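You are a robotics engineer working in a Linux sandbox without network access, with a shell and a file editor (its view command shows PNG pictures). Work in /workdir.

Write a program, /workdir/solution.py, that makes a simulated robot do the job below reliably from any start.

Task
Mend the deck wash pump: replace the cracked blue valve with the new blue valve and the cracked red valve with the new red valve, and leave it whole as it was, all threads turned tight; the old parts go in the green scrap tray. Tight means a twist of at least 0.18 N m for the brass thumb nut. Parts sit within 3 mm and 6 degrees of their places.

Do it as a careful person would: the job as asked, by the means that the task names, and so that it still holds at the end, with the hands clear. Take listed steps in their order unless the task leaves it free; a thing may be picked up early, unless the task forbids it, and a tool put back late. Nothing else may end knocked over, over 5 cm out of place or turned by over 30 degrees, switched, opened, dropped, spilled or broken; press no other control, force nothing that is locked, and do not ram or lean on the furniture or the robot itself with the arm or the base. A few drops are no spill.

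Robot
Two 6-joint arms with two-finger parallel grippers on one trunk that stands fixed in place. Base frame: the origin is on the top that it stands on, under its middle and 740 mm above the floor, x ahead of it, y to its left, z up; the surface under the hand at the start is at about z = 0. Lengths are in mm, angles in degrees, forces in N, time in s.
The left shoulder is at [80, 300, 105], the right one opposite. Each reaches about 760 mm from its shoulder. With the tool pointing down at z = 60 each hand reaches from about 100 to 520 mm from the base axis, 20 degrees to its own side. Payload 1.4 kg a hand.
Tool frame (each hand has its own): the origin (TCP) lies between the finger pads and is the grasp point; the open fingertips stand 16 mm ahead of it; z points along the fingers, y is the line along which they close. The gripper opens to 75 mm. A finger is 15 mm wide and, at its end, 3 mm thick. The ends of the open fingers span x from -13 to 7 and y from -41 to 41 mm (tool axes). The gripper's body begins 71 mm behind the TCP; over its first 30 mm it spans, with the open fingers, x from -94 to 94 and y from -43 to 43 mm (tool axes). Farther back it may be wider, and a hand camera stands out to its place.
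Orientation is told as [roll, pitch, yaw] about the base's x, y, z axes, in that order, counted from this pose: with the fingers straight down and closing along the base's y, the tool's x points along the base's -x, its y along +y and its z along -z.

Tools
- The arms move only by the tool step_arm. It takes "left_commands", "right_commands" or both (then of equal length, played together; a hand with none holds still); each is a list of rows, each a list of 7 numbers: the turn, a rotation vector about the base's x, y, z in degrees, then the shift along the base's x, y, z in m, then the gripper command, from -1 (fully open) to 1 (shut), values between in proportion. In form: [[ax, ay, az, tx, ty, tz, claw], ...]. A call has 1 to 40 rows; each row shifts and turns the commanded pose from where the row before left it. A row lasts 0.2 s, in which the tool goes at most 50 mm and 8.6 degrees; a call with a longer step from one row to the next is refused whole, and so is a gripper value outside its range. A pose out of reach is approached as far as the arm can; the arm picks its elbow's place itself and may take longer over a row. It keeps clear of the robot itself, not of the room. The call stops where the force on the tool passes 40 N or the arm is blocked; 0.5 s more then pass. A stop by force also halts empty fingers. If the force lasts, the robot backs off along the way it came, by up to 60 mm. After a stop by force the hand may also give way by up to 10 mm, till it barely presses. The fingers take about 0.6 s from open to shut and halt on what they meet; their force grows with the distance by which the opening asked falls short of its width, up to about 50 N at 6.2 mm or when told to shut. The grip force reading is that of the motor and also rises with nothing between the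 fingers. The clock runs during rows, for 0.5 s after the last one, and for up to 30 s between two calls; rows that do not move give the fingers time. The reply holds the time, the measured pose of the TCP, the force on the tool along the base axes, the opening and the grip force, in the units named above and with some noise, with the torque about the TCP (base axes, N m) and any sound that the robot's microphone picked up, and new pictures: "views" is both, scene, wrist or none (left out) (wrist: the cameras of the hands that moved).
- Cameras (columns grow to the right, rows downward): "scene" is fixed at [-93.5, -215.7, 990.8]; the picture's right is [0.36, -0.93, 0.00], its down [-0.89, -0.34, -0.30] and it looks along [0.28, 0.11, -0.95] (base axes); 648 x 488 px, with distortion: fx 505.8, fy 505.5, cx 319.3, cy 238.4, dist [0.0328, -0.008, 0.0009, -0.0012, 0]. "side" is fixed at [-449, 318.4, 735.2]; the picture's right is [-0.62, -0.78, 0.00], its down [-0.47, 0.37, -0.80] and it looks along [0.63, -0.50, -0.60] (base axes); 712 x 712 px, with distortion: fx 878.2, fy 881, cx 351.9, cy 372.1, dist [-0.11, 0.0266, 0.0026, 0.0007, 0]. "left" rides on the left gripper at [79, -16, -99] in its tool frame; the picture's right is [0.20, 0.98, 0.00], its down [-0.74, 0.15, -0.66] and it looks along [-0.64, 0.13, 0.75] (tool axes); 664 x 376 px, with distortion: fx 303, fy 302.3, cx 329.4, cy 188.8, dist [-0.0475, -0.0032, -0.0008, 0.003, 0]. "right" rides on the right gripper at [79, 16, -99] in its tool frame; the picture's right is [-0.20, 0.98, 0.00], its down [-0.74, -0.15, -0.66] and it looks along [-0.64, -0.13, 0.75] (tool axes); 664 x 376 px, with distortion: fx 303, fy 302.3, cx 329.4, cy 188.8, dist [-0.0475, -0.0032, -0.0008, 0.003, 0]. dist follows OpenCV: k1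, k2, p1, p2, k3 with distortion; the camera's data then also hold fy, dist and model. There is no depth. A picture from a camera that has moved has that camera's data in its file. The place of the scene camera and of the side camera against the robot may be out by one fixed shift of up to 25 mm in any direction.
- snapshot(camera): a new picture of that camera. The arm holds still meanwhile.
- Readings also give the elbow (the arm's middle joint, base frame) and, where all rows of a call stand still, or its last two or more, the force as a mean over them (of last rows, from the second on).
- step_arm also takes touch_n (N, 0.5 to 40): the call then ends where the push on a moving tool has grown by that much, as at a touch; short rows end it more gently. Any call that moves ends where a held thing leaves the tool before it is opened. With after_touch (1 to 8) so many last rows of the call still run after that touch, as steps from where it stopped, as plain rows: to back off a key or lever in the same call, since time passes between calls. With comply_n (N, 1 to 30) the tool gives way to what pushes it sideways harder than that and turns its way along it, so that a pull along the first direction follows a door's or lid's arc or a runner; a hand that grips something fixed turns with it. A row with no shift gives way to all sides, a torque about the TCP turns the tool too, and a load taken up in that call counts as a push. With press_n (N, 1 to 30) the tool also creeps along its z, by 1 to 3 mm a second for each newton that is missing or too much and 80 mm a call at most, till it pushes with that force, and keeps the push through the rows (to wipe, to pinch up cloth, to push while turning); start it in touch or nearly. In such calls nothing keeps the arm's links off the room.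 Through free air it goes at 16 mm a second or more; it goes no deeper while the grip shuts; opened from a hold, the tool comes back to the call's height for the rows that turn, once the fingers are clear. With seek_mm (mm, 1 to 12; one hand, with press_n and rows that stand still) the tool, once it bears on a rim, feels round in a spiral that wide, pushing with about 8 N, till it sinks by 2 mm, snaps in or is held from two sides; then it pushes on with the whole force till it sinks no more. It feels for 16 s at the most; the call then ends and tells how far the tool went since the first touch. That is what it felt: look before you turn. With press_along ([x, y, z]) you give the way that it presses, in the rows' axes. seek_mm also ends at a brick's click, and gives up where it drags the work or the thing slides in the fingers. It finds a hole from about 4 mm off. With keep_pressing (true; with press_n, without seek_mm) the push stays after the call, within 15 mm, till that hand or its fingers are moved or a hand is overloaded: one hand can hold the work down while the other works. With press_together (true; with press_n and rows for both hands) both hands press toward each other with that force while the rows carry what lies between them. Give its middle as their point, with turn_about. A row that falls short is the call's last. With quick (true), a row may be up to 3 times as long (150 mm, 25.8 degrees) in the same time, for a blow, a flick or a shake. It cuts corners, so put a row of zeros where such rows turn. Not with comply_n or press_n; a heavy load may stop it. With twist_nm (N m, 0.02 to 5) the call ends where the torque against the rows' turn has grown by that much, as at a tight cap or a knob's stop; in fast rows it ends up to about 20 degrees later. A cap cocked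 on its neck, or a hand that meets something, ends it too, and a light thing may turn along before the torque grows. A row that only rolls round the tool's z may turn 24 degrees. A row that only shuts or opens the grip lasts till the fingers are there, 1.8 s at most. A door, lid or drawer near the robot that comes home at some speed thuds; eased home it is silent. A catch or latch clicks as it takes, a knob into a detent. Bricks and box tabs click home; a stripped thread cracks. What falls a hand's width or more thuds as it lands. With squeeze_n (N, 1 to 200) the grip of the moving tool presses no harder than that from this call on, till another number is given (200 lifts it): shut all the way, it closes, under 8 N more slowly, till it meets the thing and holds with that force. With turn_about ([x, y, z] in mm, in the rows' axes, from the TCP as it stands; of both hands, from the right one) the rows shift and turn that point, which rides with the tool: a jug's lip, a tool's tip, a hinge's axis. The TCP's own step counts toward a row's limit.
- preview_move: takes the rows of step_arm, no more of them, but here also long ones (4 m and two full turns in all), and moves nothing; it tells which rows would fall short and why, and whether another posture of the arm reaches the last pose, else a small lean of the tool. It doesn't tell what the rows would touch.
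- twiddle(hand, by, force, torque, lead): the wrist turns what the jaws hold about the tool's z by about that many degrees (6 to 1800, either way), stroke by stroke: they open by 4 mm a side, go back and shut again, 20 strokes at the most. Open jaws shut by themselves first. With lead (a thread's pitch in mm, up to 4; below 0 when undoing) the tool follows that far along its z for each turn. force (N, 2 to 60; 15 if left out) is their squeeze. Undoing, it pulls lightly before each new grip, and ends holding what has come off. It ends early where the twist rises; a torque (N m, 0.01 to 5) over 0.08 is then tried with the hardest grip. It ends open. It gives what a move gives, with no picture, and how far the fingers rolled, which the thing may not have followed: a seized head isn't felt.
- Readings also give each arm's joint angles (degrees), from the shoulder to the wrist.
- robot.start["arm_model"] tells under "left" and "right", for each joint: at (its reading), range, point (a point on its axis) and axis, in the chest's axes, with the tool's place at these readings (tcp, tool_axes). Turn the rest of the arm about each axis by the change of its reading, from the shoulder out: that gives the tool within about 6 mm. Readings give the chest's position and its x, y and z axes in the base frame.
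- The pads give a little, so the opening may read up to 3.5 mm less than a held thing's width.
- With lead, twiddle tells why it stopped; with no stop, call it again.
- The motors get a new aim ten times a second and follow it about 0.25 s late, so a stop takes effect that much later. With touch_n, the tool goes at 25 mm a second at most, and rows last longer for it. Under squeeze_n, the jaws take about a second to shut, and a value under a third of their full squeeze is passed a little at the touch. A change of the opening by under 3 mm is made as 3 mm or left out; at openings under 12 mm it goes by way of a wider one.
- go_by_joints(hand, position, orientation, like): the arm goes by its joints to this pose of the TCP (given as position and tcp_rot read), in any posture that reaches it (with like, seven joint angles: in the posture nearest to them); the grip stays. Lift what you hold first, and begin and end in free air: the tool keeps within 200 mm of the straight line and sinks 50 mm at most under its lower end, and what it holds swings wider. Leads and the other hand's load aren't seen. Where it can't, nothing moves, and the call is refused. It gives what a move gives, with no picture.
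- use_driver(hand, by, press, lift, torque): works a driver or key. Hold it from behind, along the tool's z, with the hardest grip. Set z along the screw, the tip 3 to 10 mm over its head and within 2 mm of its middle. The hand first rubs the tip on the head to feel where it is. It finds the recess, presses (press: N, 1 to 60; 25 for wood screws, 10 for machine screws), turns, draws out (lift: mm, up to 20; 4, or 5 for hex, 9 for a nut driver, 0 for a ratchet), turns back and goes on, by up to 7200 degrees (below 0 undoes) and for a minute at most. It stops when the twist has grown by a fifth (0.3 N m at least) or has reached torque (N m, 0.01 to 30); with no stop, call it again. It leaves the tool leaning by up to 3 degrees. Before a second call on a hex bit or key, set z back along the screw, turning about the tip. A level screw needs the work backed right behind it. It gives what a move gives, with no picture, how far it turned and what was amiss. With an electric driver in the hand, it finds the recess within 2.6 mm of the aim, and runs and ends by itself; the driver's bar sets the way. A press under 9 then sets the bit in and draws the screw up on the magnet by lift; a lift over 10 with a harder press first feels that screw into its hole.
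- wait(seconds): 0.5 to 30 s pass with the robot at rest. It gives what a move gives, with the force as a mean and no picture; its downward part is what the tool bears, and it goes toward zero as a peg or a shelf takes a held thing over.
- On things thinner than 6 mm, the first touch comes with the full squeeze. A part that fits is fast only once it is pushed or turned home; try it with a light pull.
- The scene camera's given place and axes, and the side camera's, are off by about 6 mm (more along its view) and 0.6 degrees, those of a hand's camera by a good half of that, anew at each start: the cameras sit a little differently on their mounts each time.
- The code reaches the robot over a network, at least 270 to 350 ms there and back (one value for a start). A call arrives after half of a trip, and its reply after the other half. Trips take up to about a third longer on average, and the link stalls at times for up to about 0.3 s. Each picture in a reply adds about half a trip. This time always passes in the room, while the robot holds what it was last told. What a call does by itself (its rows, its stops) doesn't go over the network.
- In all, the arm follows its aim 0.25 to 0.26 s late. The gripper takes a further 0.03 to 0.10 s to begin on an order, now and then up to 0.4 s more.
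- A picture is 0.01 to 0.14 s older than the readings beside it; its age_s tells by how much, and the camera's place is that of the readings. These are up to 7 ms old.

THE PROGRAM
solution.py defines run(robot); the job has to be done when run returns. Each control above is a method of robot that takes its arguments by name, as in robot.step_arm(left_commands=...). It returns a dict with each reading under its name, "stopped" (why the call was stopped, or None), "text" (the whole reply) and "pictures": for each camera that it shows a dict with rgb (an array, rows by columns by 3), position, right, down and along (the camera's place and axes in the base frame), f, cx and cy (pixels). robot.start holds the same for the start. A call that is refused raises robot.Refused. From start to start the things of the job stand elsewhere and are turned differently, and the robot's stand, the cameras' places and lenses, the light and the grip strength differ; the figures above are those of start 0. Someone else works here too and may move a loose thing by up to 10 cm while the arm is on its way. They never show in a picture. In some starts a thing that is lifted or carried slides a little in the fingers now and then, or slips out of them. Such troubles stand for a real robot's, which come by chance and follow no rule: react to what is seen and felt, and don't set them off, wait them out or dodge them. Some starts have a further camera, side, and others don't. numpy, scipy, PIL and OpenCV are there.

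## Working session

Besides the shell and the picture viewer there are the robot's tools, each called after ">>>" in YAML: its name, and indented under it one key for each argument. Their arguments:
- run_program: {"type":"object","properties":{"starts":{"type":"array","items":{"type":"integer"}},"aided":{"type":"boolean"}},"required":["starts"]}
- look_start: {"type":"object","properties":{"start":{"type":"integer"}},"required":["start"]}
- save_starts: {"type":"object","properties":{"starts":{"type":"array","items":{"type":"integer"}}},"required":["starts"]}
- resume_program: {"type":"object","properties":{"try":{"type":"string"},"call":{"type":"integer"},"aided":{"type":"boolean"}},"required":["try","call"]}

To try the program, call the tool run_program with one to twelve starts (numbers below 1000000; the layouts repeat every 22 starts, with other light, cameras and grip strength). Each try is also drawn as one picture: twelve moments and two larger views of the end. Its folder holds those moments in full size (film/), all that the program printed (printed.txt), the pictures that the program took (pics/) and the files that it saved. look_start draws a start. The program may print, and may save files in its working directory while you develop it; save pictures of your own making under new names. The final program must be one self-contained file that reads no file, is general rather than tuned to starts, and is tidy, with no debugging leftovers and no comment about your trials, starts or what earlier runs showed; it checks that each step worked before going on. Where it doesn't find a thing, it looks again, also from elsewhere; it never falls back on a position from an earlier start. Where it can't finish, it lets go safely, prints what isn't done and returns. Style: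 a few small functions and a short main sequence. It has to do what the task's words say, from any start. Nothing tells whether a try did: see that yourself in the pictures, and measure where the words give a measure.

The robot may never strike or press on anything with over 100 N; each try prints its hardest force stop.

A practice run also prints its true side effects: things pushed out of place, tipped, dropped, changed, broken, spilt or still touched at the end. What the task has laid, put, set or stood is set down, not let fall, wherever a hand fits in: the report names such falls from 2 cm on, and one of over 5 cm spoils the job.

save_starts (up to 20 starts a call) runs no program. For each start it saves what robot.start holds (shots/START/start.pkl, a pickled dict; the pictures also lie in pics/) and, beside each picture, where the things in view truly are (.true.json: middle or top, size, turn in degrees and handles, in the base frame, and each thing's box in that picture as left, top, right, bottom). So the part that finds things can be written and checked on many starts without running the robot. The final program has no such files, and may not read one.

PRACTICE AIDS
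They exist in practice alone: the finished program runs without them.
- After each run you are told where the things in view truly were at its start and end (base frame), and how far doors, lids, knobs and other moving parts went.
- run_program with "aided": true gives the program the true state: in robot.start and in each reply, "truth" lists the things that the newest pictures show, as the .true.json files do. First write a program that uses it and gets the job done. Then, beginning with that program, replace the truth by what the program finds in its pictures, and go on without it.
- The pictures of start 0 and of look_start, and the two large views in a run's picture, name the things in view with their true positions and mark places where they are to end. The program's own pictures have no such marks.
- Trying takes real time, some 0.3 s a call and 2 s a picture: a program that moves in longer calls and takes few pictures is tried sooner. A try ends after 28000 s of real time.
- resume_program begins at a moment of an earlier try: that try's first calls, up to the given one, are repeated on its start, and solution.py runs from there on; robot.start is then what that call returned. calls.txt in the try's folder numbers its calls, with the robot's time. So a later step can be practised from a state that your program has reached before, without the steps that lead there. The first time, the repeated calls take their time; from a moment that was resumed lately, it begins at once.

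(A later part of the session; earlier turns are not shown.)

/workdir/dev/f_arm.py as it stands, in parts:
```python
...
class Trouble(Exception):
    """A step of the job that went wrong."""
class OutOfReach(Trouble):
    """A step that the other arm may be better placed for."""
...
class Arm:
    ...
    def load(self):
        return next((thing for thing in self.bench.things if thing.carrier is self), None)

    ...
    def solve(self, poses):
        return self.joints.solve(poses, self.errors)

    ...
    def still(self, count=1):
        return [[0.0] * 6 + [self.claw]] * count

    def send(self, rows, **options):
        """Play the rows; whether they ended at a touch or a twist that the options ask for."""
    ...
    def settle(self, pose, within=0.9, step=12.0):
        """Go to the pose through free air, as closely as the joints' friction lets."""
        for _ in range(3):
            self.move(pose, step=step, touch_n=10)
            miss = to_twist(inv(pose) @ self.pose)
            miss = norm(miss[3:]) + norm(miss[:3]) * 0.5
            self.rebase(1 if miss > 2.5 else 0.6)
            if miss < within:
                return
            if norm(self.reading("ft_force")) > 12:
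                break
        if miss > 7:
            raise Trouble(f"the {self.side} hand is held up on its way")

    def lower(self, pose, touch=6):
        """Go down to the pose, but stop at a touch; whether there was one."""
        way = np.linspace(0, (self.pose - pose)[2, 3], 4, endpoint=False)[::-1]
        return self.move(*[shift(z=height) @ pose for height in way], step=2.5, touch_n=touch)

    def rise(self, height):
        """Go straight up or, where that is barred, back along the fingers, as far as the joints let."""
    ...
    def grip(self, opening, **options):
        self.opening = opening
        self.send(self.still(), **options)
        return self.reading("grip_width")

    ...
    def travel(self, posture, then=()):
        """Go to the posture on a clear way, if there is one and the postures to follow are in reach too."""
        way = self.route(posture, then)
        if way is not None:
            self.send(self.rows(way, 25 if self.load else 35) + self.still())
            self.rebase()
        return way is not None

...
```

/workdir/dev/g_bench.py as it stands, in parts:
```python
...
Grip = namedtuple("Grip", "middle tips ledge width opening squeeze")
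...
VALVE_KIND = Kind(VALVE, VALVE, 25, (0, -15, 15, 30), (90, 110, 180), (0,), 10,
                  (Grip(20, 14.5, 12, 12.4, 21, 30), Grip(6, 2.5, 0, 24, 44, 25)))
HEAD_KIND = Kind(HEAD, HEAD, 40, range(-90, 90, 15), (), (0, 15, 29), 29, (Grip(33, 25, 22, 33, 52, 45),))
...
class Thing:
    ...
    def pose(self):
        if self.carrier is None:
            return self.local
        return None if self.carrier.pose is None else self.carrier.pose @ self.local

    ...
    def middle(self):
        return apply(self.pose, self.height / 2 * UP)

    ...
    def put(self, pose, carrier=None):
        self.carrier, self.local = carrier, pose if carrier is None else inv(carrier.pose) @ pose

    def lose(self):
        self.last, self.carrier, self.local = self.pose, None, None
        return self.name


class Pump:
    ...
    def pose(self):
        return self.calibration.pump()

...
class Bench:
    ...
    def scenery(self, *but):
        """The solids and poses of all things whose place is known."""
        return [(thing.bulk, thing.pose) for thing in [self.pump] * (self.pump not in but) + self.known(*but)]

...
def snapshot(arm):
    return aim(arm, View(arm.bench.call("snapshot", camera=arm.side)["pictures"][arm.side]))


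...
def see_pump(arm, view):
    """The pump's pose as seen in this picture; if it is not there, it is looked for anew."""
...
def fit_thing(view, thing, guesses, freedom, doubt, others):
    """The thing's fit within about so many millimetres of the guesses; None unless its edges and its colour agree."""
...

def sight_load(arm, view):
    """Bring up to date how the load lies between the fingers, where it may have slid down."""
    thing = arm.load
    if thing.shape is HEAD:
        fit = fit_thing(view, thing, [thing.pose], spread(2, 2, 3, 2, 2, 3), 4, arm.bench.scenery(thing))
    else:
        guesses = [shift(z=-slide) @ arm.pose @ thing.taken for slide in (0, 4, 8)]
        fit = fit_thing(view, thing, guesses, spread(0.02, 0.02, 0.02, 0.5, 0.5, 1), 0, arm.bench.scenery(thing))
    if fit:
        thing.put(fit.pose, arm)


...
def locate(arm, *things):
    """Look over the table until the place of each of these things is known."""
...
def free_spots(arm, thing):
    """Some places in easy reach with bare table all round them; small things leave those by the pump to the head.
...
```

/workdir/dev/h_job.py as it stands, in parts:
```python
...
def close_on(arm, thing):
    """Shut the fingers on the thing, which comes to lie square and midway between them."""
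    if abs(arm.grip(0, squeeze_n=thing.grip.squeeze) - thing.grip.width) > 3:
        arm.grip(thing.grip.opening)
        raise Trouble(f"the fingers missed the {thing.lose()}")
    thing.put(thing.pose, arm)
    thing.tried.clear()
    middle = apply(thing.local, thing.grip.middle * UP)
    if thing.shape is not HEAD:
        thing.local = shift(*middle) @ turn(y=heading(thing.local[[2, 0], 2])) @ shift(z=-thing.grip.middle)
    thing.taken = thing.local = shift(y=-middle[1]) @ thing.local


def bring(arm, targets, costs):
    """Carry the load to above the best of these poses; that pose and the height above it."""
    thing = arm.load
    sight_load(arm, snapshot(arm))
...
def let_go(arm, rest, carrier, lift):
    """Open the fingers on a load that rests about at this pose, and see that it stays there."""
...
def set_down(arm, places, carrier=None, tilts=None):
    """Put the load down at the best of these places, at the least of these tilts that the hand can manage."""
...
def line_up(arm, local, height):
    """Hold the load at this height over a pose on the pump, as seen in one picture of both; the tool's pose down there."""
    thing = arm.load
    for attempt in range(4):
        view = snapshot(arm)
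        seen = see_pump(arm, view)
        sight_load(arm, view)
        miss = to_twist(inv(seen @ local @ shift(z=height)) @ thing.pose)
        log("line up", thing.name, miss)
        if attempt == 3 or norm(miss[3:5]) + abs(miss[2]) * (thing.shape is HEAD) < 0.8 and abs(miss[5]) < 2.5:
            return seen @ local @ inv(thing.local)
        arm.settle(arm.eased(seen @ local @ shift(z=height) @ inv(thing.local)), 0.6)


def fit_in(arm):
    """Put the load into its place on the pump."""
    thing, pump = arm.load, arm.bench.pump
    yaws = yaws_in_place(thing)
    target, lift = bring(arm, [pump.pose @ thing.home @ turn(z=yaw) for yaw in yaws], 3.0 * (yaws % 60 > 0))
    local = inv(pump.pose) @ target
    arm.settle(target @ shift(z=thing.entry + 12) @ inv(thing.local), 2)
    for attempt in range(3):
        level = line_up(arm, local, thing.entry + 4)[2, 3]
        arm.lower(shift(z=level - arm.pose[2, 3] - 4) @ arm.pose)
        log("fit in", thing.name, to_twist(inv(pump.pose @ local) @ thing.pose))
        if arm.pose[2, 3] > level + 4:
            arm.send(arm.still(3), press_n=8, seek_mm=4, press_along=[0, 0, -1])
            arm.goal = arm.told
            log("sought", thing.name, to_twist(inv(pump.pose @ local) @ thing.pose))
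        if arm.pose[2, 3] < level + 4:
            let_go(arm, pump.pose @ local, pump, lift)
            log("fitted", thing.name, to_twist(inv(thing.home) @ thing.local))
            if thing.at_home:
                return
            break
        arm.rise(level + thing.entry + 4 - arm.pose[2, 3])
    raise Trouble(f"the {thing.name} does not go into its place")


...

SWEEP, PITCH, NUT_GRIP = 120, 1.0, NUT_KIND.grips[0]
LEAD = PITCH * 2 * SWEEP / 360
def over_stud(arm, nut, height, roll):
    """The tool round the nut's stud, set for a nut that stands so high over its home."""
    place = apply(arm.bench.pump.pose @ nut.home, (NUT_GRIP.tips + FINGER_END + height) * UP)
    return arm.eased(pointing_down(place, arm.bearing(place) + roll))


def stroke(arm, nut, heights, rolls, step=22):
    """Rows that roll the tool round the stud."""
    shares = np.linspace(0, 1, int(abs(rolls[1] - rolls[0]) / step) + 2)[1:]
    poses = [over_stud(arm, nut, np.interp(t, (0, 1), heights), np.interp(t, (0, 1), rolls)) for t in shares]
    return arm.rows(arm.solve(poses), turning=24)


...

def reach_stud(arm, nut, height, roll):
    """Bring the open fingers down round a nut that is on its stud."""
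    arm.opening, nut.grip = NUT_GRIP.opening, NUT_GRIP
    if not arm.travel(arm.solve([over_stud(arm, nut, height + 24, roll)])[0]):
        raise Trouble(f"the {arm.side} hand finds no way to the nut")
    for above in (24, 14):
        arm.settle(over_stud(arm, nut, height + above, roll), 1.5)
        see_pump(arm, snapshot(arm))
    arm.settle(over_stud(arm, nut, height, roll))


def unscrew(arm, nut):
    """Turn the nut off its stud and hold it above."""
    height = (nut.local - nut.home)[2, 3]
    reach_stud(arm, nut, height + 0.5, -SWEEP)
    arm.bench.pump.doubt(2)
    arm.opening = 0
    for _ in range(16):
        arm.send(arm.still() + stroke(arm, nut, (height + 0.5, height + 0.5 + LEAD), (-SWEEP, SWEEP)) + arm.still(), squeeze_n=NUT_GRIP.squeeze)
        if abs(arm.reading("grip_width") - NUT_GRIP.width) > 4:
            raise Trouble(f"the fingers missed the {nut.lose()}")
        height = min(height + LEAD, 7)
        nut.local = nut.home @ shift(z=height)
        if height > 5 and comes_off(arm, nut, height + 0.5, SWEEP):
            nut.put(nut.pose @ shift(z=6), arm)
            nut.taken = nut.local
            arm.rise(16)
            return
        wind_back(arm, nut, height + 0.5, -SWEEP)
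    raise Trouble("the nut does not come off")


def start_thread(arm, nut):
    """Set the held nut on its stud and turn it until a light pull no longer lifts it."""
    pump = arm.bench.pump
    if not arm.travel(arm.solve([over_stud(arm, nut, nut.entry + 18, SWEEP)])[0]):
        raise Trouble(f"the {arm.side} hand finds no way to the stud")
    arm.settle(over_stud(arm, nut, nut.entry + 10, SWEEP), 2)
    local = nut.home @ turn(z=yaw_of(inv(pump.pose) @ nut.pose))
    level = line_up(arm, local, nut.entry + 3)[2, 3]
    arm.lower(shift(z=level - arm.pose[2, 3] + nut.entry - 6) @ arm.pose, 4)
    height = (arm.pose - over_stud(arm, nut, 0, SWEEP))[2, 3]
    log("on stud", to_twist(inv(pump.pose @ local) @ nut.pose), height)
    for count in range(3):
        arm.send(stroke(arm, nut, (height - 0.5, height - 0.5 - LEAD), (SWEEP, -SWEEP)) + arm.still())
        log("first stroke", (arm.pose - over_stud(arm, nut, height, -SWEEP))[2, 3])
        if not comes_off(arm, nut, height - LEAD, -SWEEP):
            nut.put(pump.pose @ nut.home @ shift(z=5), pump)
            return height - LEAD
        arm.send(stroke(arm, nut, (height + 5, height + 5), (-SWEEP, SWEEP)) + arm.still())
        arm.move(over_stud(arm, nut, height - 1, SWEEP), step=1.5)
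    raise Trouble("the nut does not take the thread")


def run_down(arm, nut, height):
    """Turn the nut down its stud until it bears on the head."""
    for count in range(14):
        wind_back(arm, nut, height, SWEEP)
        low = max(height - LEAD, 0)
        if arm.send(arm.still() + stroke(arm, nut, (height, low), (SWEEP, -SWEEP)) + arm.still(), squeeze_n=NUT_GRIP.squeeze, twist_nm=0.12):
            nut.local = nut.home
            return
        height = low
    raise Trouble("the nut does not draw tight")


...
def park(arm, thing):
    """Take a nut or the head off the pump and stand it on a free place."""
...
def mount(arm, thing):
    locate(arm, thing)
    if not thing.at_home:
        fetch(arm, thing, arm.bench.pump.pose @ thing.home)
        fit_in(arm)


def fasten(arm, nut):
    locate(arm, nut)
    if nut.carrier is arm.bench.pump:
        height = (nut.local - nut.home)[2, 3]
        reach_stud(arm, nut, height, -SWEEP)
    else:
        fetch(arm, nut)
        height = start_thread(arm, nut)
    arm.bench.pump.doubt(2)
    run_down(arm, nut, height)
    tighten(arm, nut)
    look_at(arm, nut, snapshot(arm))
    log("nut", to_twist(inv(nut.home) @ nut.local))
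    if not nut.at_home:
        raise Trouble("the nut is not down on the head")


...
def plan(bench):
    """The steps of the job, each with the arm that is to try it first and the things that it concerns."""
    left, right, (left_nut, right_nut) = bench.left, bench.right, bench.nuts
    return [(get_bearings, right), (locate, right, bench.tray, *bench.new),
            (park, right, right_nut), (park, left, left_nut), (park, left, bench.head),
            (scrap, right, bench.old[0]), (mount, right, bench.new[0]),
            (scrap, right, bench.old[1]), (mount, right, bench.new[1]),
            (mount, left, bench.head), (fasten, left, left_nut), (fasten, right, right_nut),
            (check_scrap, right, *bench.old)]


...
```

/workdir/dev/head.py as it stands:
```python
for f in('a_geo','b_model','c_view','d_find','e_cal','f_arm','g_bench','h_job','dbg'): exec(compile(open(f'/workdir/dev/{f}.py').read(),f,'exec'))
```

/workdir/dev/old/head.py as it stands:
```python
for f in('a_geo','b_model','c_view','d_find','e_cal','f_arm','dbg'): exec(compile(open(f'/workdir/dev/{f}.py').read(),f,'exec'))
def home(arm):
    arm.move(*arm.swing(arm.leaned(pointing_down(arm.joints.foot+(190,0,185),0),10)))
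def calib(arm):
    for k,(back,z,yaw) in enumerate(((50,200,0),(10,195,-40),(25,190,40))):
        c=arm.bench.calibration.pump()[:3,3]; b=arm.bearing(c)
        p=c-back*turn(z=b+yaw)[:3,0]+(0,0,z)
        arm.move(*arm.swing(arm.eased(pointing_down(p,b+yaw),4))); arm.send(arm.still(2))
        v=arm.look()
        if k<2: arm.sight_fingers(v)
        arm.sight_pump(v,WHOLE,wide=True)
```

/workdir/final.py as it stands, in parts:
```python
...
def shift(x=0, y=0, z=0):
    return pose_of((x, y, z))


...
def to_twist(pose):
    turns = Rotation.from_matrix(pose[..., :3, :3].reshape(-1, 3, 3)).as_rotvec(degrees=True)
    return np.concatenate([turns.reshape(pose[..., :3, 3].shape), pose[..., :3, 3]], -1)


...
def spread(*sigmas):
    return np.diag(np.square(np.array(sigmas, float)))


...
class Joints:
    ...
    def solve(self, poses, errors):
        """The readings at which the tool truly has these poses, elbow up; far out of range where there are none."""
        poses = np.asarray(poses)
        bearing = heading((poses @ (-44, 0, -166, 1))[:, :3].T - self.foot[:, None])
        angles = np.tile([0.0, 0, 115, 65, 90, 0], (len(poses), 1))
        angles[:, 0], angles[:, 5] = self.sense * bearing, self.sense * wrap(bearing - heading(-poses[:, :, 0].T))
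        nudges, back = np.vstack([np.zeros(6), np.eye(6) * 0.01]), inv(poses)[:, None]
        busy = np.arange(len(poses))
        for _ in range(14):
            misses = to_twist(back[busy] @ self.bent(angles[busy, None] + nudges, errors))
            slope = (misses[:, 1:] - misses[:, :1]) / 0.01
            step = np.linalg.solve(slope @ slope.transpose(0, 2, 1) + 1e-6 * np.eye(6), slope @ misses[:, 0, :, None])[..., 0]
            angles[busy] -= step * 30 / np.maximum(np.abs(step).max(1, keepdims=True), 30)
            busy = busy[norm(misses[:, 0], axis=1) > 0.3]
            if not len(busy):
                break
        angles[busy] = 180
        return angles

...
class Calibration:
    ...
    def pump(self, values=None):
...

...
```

```bash
cd /workdir; mkdir -p old8; cp dev/[a-h]_*.py old8/; cat > /tmp/p.py <<'EOF'
import sys; sys.path.insert(0,'dev'); from sub import sub
sub('dev/g_bench.py',
('Grip(20, 14.5, 12, 12.4, 21, 30)','Grip(20, 14.5, 12, 12.4, 19, 30)'),
('''def sight_load(arm, view):
    """Bring up to date how the load lies between the fingers, where it may have slid down."""
    thing = arm.load
    if thing.shape is HEAD:
        fit = fit_thing(view, thing, [thing.pose], spread(2, 2, 3, 2, 2, 3), 4, arm.bench.scenery(thing))
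    else:
        guesses = [shift(z=-slide) @ arm.pose @ thing.taken for slide in (0, 4, 8)]
        fit = fit_thing(view, thing, guesses, spread(0.02, 0.02, 0.02, 0.5, 0.5, 1), 0, arm.bench.scenery(thing))
    if fit:
        thing.put(fit.pose, arm)
''','''def sight_load(arm, view, ways=np.outer((0, 4, 8), -UP)):
    """Bring up to date how the load lies between the fingers; a small thing may have slid in one of these ways."""
    thing, others = arm.load, arm.bench.scenery(arm.load)
    if thing.shape is HEAD:
        fits = [fit_thing(view, thing, [thing.pose], spread(2, 2, 3, 2, 2, 3), 4, others)]
    else:
        freedom = spread(0.02, 0.02, 0.02, 0.5, 0.5, 1)
        fits = [fit_thing(view, thing, [shift(*way) @ arm.pose @ thing.taken], freedom, 0, others) for way in ways]
    found = [(fit.share / (1 + norm(way) / 20), fit.pose) for fit, way in zip(fits, ways) if fit]
    if found:
        thing.put(max(found, key=lambda entry: entry[0])[1], arm)
'''))
sub('dev/h_job.py',
('''    thing.taken = thing.local = shift(y=-middle[1]) @ thing.local
''','''    thing.taken = thing.local = shift(y=-middle[1]) @ thing.local
    if thing.shape is not HEAD:
        sight_load(arm, snapshot(arm), np.outer((0, -2.5, 2.5, -5, 5), np.cross(arm.pose[:3, 1], UP)))
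        log("in hand", (thing.local - thing.taken)[:3, 3])
        thing.taken = thing.local
'''),
('''    for attempt in range(3):
        level = line_up(arm, local, thing.entry + 4)[2, 3]
        arm.lower(shift(z=level - arm.pose[2, 3] - 4) @ arm.pose)
        log("fit in", thing.name, to_twist(inv(pump.pose @ local) @ thing.pose))
        if arm.pose[2, 3] > level + 4:
            arm.send(arm.still(3), press_n=8, seek_mm=4, press_along=[0, 0, -1])
            arm.goal = arm.told
            log("sought", thing.name, to_twist(inv(pump.pose @ local) @ thing.pose))
        if arm.pose[2, 3] < level + 4:
            let_go(arm, pump.pose @ local, pump, lift)
            log("fitted", thing.name, to_twist(inv(thing.home) @ thing.local))
            if thing.at_home:
                return
            break
        arm.rise(level + thing.entry + 4 - arm.pose[2, 3])
    raise Trouble(f"the {thing.name} does not go into its place")
''','''    for _ in range(2):
        level = line_up(arm, local, thing.entry + 4)[2, 3]
        if thing.shape is VALVE:
            level += (thing.pose - arm.pose @ thing.taken)[2, 3]
        if press_home(arm, level):
            let_go(arm, pump.pose @ local, pump, lift)
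            log("fitted", thing.name, to_twist(inv(thing.home) @ thing.local))
            break
        arm.rise(level + thing.entry + 8 - arm.pose[2, 3])
    if not thing.at_home:
        give_up_hold(arm, lift - thing.entry)
        raise Trouble(f"the {thing.name} does not go into its place")


def press_home(arm, level):
    """Lower the load until the tool is at this level, feeling for the way in if need be; whether it has gone in."""
    entered = level + max(arm.load.entry - 10, 4)
    arm.lower(shift(z=level - arm.pose[2, 3] - 4) @ arm.pose)
    log("fit in", arm.load.name, arm.pose[2, 3] - level)
    if arm.pose[2, 3] > level + 4:
        feeling = {"seek_mm": 4} if arm.pose[2, 3] > entered else {}
        arm.send(arm.still(8), press_n=8, press_along=[0, 0, -1], **feeling)
        arm.goal = arm.told
        log("sought", arm.load.name, arm.pose[2, 3] - level)
    return arm.pose[2, 3] < entered


def give_up_hold(arm, lift):
    """Stand a load that will not fit on the table, to be taken afresh."""
    if arm.load:
        arm.rise(lift)
        set_down(arm, free_spots(arm, arm.load))
'''),
('SWEEP, PITCH, NUT_GRIP = 120,','SWEEP, PITCH, NUT_GRIP = 117,'),
('''def reach_stud(arm, nut, height, roll):
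    """Bring the open fingers down round a nut that is on its stud."""
    arm.opening, nut.grip = NUT_GRIP.opening, NUT_GRIP
    if not arm.travel(arm.solve([over_stud(arm, nut, height + 24, roll)])[0]):
        raise Trouble(f"the {arm.side} hand finds no way to the nut")
    for above in (24, 14):
        arm.settle(over_stud(arm, nut, height + above, roll), 1.5)
        see_pump(arm, snapshot(arm))
    arm.settle(over_stud(arm, nut, height, roll))
''','''def go_over_stud(arm, nut, height, roll):
    if not any(arm.travel(arm.solve([over_stud(arm, nut, height, share * roll)])[0]) for share in (1, 0.9, 0.7)):
        raise OutOfReach(f"the {arm.side} hand finds no way to the stud")


def reach_nut(arm, nut, height):
    """Bring the open fingers down round a nut that is on its stud."""
    arm.opening, nut.grip = NUT_GRIP.opening, NUT_GRIP
    go_over_stud(arm, nut, height + 24, -SWEEP)
    for above in (24, 14):
        arm.settle(over_stud(arm, nut, height + above, -SWEEP), 1.5)
        see_pump(arm, snapshot(arm))
    arm.settle(over_stud(arm, nut, height, -SWEEP))
'''),
('reach_stud(arm, nut, height + 0.5, -SWEEP)','reach_nut(arm, nut, height + 0.5)'),
('reach_stud(arm, nut, height, -SWEEP)','reach_nut(arm, nut, height)'),
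('''    if not arm.travel(arm.solve([over_stud(arm, nut, nut.entry + 18, SWEEP)])[0]):
        raise Trouble(f"the {arm.side} hand finds no way to the stud")
''','''    go_over_stud(arm, nut, nut.entry + 18, SWEEP)
'''),
('''    for count in range(3):
        arm.send(stroke(arm, nut, (height - 0.5,''','''    for _ in range(3):
        arm.send(stroke(arm, nut, (height - 0.5,'''),
('''    raise Trouble("the nut does not take the thread")''','''    give_up_hold(arm, 25)
    raise Trouble("the nut does not take the thread")'''),
('    for count in range(14):','    for _ in range(14):'),
('''    for attempt in range(4):
        arm.grip(36)''','''    for _ in range(4):
        arm.grip(36)'''),
('''def fasten(arm, nut):''','''def close_pump(arm, head):
    """Put the head on over the new valves; if it stands proud, take it off again and see to them first."""
    bench = arm.bench
    locate(arm, head)
    if head.carrier is bench.pump and head.local[2, 3] < STUD_TOP - 5 and not head.at_home:
        park(arm, head)
        for valve in bench.new:
            valve.lose()
    for thing in (*bench.new, head):
        mount(arm, thing)


def fasten(arm, nut):'''),
('(mount, left, bench.head)','(close_pump, left, bench.head)'))
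EOF
python /tmp/p.py; cat dev/t_smoke.py; cat dev/t_load.py; grep -h -A3 -E '^fit in pump head' runs/03[12]*/out.txt | grep -E '^(fit in|sought|fitted)' | cut -c1-100 | head -70
```

```text
import os,sys; os.makedirs('/tmp/off',exist_ok=True); os.chdir('/tmp/off'); exec(open('/workdir/dev/head.py').read())
import json,glob
DEBUG=lambda *a,**k:None
class F:
    Refused=KeyError
    def __init__(s,st):
        s.start=st; s.r={k:v for k,v in st.items()}; s.J={h:Joints(st['arm_model'][h],np.array(st['chest position'])) for h in('left','right')}
        s.cmd={h:s.J[h].forward(np.array(st[h+'_joint angles'])[s.J[h].used]) for h in s.J}; s.mount={h:inv(s.cmd[h])@View(st['pictures'][h]).told for h in s.J}; s.twists=0
    def preview_move(s,**k):
        R=np.array(list(k.values())[0]); assert len(R)<=40 and norm(R[:,:3],axis=1).sum()<720; return {'text':''}
    def wait(s,**k): return s.r
    def snapshot(s,camera):
        p=dict(s.start['pictures'][camera])
        if camera in s.J: C=s.cmd[camera]@s.mount[camera]; p.update(position=C[:3,3],right=C[:3,0],down=C[:3,1],along=C[:3,2])
        return {'pictures':{camera:p}}
    def step_arm(s,**k):
        h='left' if 'left_commands' in k else 'right'; T=s.cmd[h].copy(); R=k[h+'_commands']; assert len(R)<=40
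        for w in R:
            assert norm(w[3:6])<=.05 and norm(w[:3])<=(25.8 if k.get('quick') else 8.6); T[:3,:3]=turn(*w[:3])[:3,:3]@T[:3,:3]; T[:3,3]+=np.array(w[3:6])*1000
        s.cmd[h]=T; q=s.J[h].solve([T],np.zeros(15))[0]; assert s.J[h].slack(q)>-1,q
        w=(1-R[-1][6])*37.5
        if w<1: w=CUR[1].grip.width
        s.twists+='twist_nm' in k
        s.r.update({h+'_position':T[:3,3].round(1).tolist(),h+'_tcp_rot':Rotation.from_matrix((T@TOOL_DOWN)[:3,:3]).as_euler('xyz',degrees=True),h+'_joint angles':np.insert(q,2,0),h+'_grip_width':w,
            h+'_ft_force':[0,0,-9*(CUR[0]=='fasten')],h+'_wrist_torque':[0,0,.4],'stopped':'asked' if 'twist_nm' in k and s.twists%9==0 or "touch_n" in k else None,'text':'','time_s':round(s.r['time_s']+.2*len(R)+.9,1)})
        return s.r
sight_fingers=lambda *a:None
sight_pump=lambda arm,view,wide=False:arm.bench.pump.pose
real_fit=fit_thing
def fit_thing(view,thing,guesses,*a): return Fit(guesses[0],share=.6)
def discover(arm,view,thing):
    P=TH.get(thing.name.replace("scrap","green scrap"),thing.last)
    if view.sees(P[None,:3,3],arm.bench.scenery(thing))[0]: thing.put(P,arm.bench.tray if "crack" in thing.name else None); return True
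    return False
def note_bare_table(b,view):
    seen=view.sees(TABLE,b.scenery(),3)&(norm(TABLE-view.camera[:3,3],axis=1)<430); L=apply(inv(TH['pump leaflet']),TABLE[seen])
    b.bare[seen]=~((np.abs(L[:,0])<210)&(L[:,1]>-97))&(TABLE[seen,1]>-470)
CUR=['']
for s in map(int,sys.argv[1:]):
    st=pickle.load(open(f'/workdir/shots/{s}/start.pkl','rb')); TH={}
    for f in glob.glob(f'/workdir/shots/{s}/pics/*.true.json'):
        for t in json.load(open(f))['things']:
            if 'centre' in t: TH[t['name']]=shift(*t['centre'][:2])@turn(z=t['yaw'])
    find_pump=lambda v:Fit(TH['black pump head'],share=1,amount=1)
    find_leaflet=lambda v:TH['pump leaflet']@turn(z=90)@shift(-96)
    B=Bench(Rec(F(st))); t0=time.time(); line=str(s)
    try:
        for k,x in enumerate(plan(B)):
            CUR[:]=x[0].__name__,x[2] if len(x)>2 else None; persist(*x)
            if 'park' in CUR[0]: line+=f' {x[2].pose[:2,3]}'
    except Trouble as e: line+=f' step {k} {CUR[0]} {e}'
    print(line,B.reply['time_s'],f'{time.time()-t0:.0f}s',flush=True)
"""t_load.py RUN:CALL ...: in-hand fits over x offsets, slides and tilts"""
import os,sys,glob,re; os.makedirs('/tmp/off',exist_ok=True); os.chdir('/tmp/off'); exec(open('/workdir/dev/head.py').read()); DEBUG=lambda *a,**k:None
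for a in sys.argv[1:]:
    run,n,col,lean,side=a.split(':'); n=int(n); states=sorted((pickle.load(open(f,'rb'))['call'],f) for f in glob.glob(f'/workdir/runs/{run}/state*.pkl')); f=open(f'/workdir/runs/{run}/log.pkl','rb'); st=pickle.load(f)[2]; reply=dict(st)
    for i in range(n): name,k,r=pickle.load(f); reply.update(r)
    B,_=restore([s for cc,s in states if cc<=n][-1],type('R',(),{'start':st})()); B.reply.update(reply); arm=getattr(B,k['camera']); view=aim(arm,View(r['pictures'][arm.side]))
    th=B.new[col=='red']; th.put(np.eye(4)); th.grip=th.grips[0]; G,c=grasps(th); want=TOOL_DOWN@turn(y=-float(lean)); g=G[np.argmin(norm(G[:,:3,:3]-want[:3,:3],axis=(1,2)))]
    print(a)
    for slide in(0,4,8):
        row=[]
        for x in(-6,-4,-2,0,2,4):
            P=arm.pose@inv(g)@shift(-x,0,-slide); fit=search(view,VALVE,[P],spread(.02,.02,.02,.5,.5,1),0,[],upright=True); row.append('%.2f/%.2f'%(fit.share,view.overlap(VALVE,fit.pose,col,[])))
        print(' slide',slide,*row)
fit in pump head [-0.02 -0.06  0.24 -0.43  0.2  -0.18]
fit in pump head [-0.34 -0.19  0.22  0.03 -0.69 -0.18]
fit in pump head [ 0.06 -0.19 -0.05 -0.18 -1.17 -0.23]
fit in pump head [ 0.04  0.06 -0.22  1.25  0.51  1.74]
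fit in pump head [ 0.09 -0.25 -0.05  0.3  -0.09 -0.24]
fit in pump head [ 0.23 -0.38 -0.13 -0.45 -0.55 -0.31]
fit in pump head [ 0.71 -0.26 -0.05 -0.5  -0.12  0.01]
fit in pump head [-0.58  0.04 -0.05 -0.2  -0.19  0.13]
fit in pump head [ 0.1  -0.29  0.24  0.46  0.28  0.  ]
fit in pump head [ 0.24 -0.36  0.18 -0.29  0.2  27.15]
sought pump head [ 1.26 -1.03 -0.34  0.6   1.88 -0.9 ]
fit in pump head [-0.01  0.33  0.23 -0.43  0.05 -0.69]
fit in pump head [-0.13 -0.05 -0.27  0.12 -0.71 -0.16]
fit in pump head [ 0.39 -0.06 -0.23 -0.49  0.21 -0.59]
fit in pump head [ 0.11  0.08  0.13 -0.01  0.09  0.27]
fit in pump head [-0.37 -0.76 -0.05 -0.71 -0.29 -0.29]
fit in pump head [-0.24  0.27  0.03  0.76 -0.05 13.53]
sought pump head [-0.26  3.36  0.04 -1.38 -1.62  9.43]
```

```bash
cd /workdir; timeout 500 python dev/t_smoke.py 0 2>&1 | tail -5; cat solution.py
```

```text
0 [ 319.94 -139.96] [300.01 299.98] [269.99 179.98] 696.0 54s
exec(open('/workdir/dev/head.py').read())
def run(robot):
    dev_run(robot)
```

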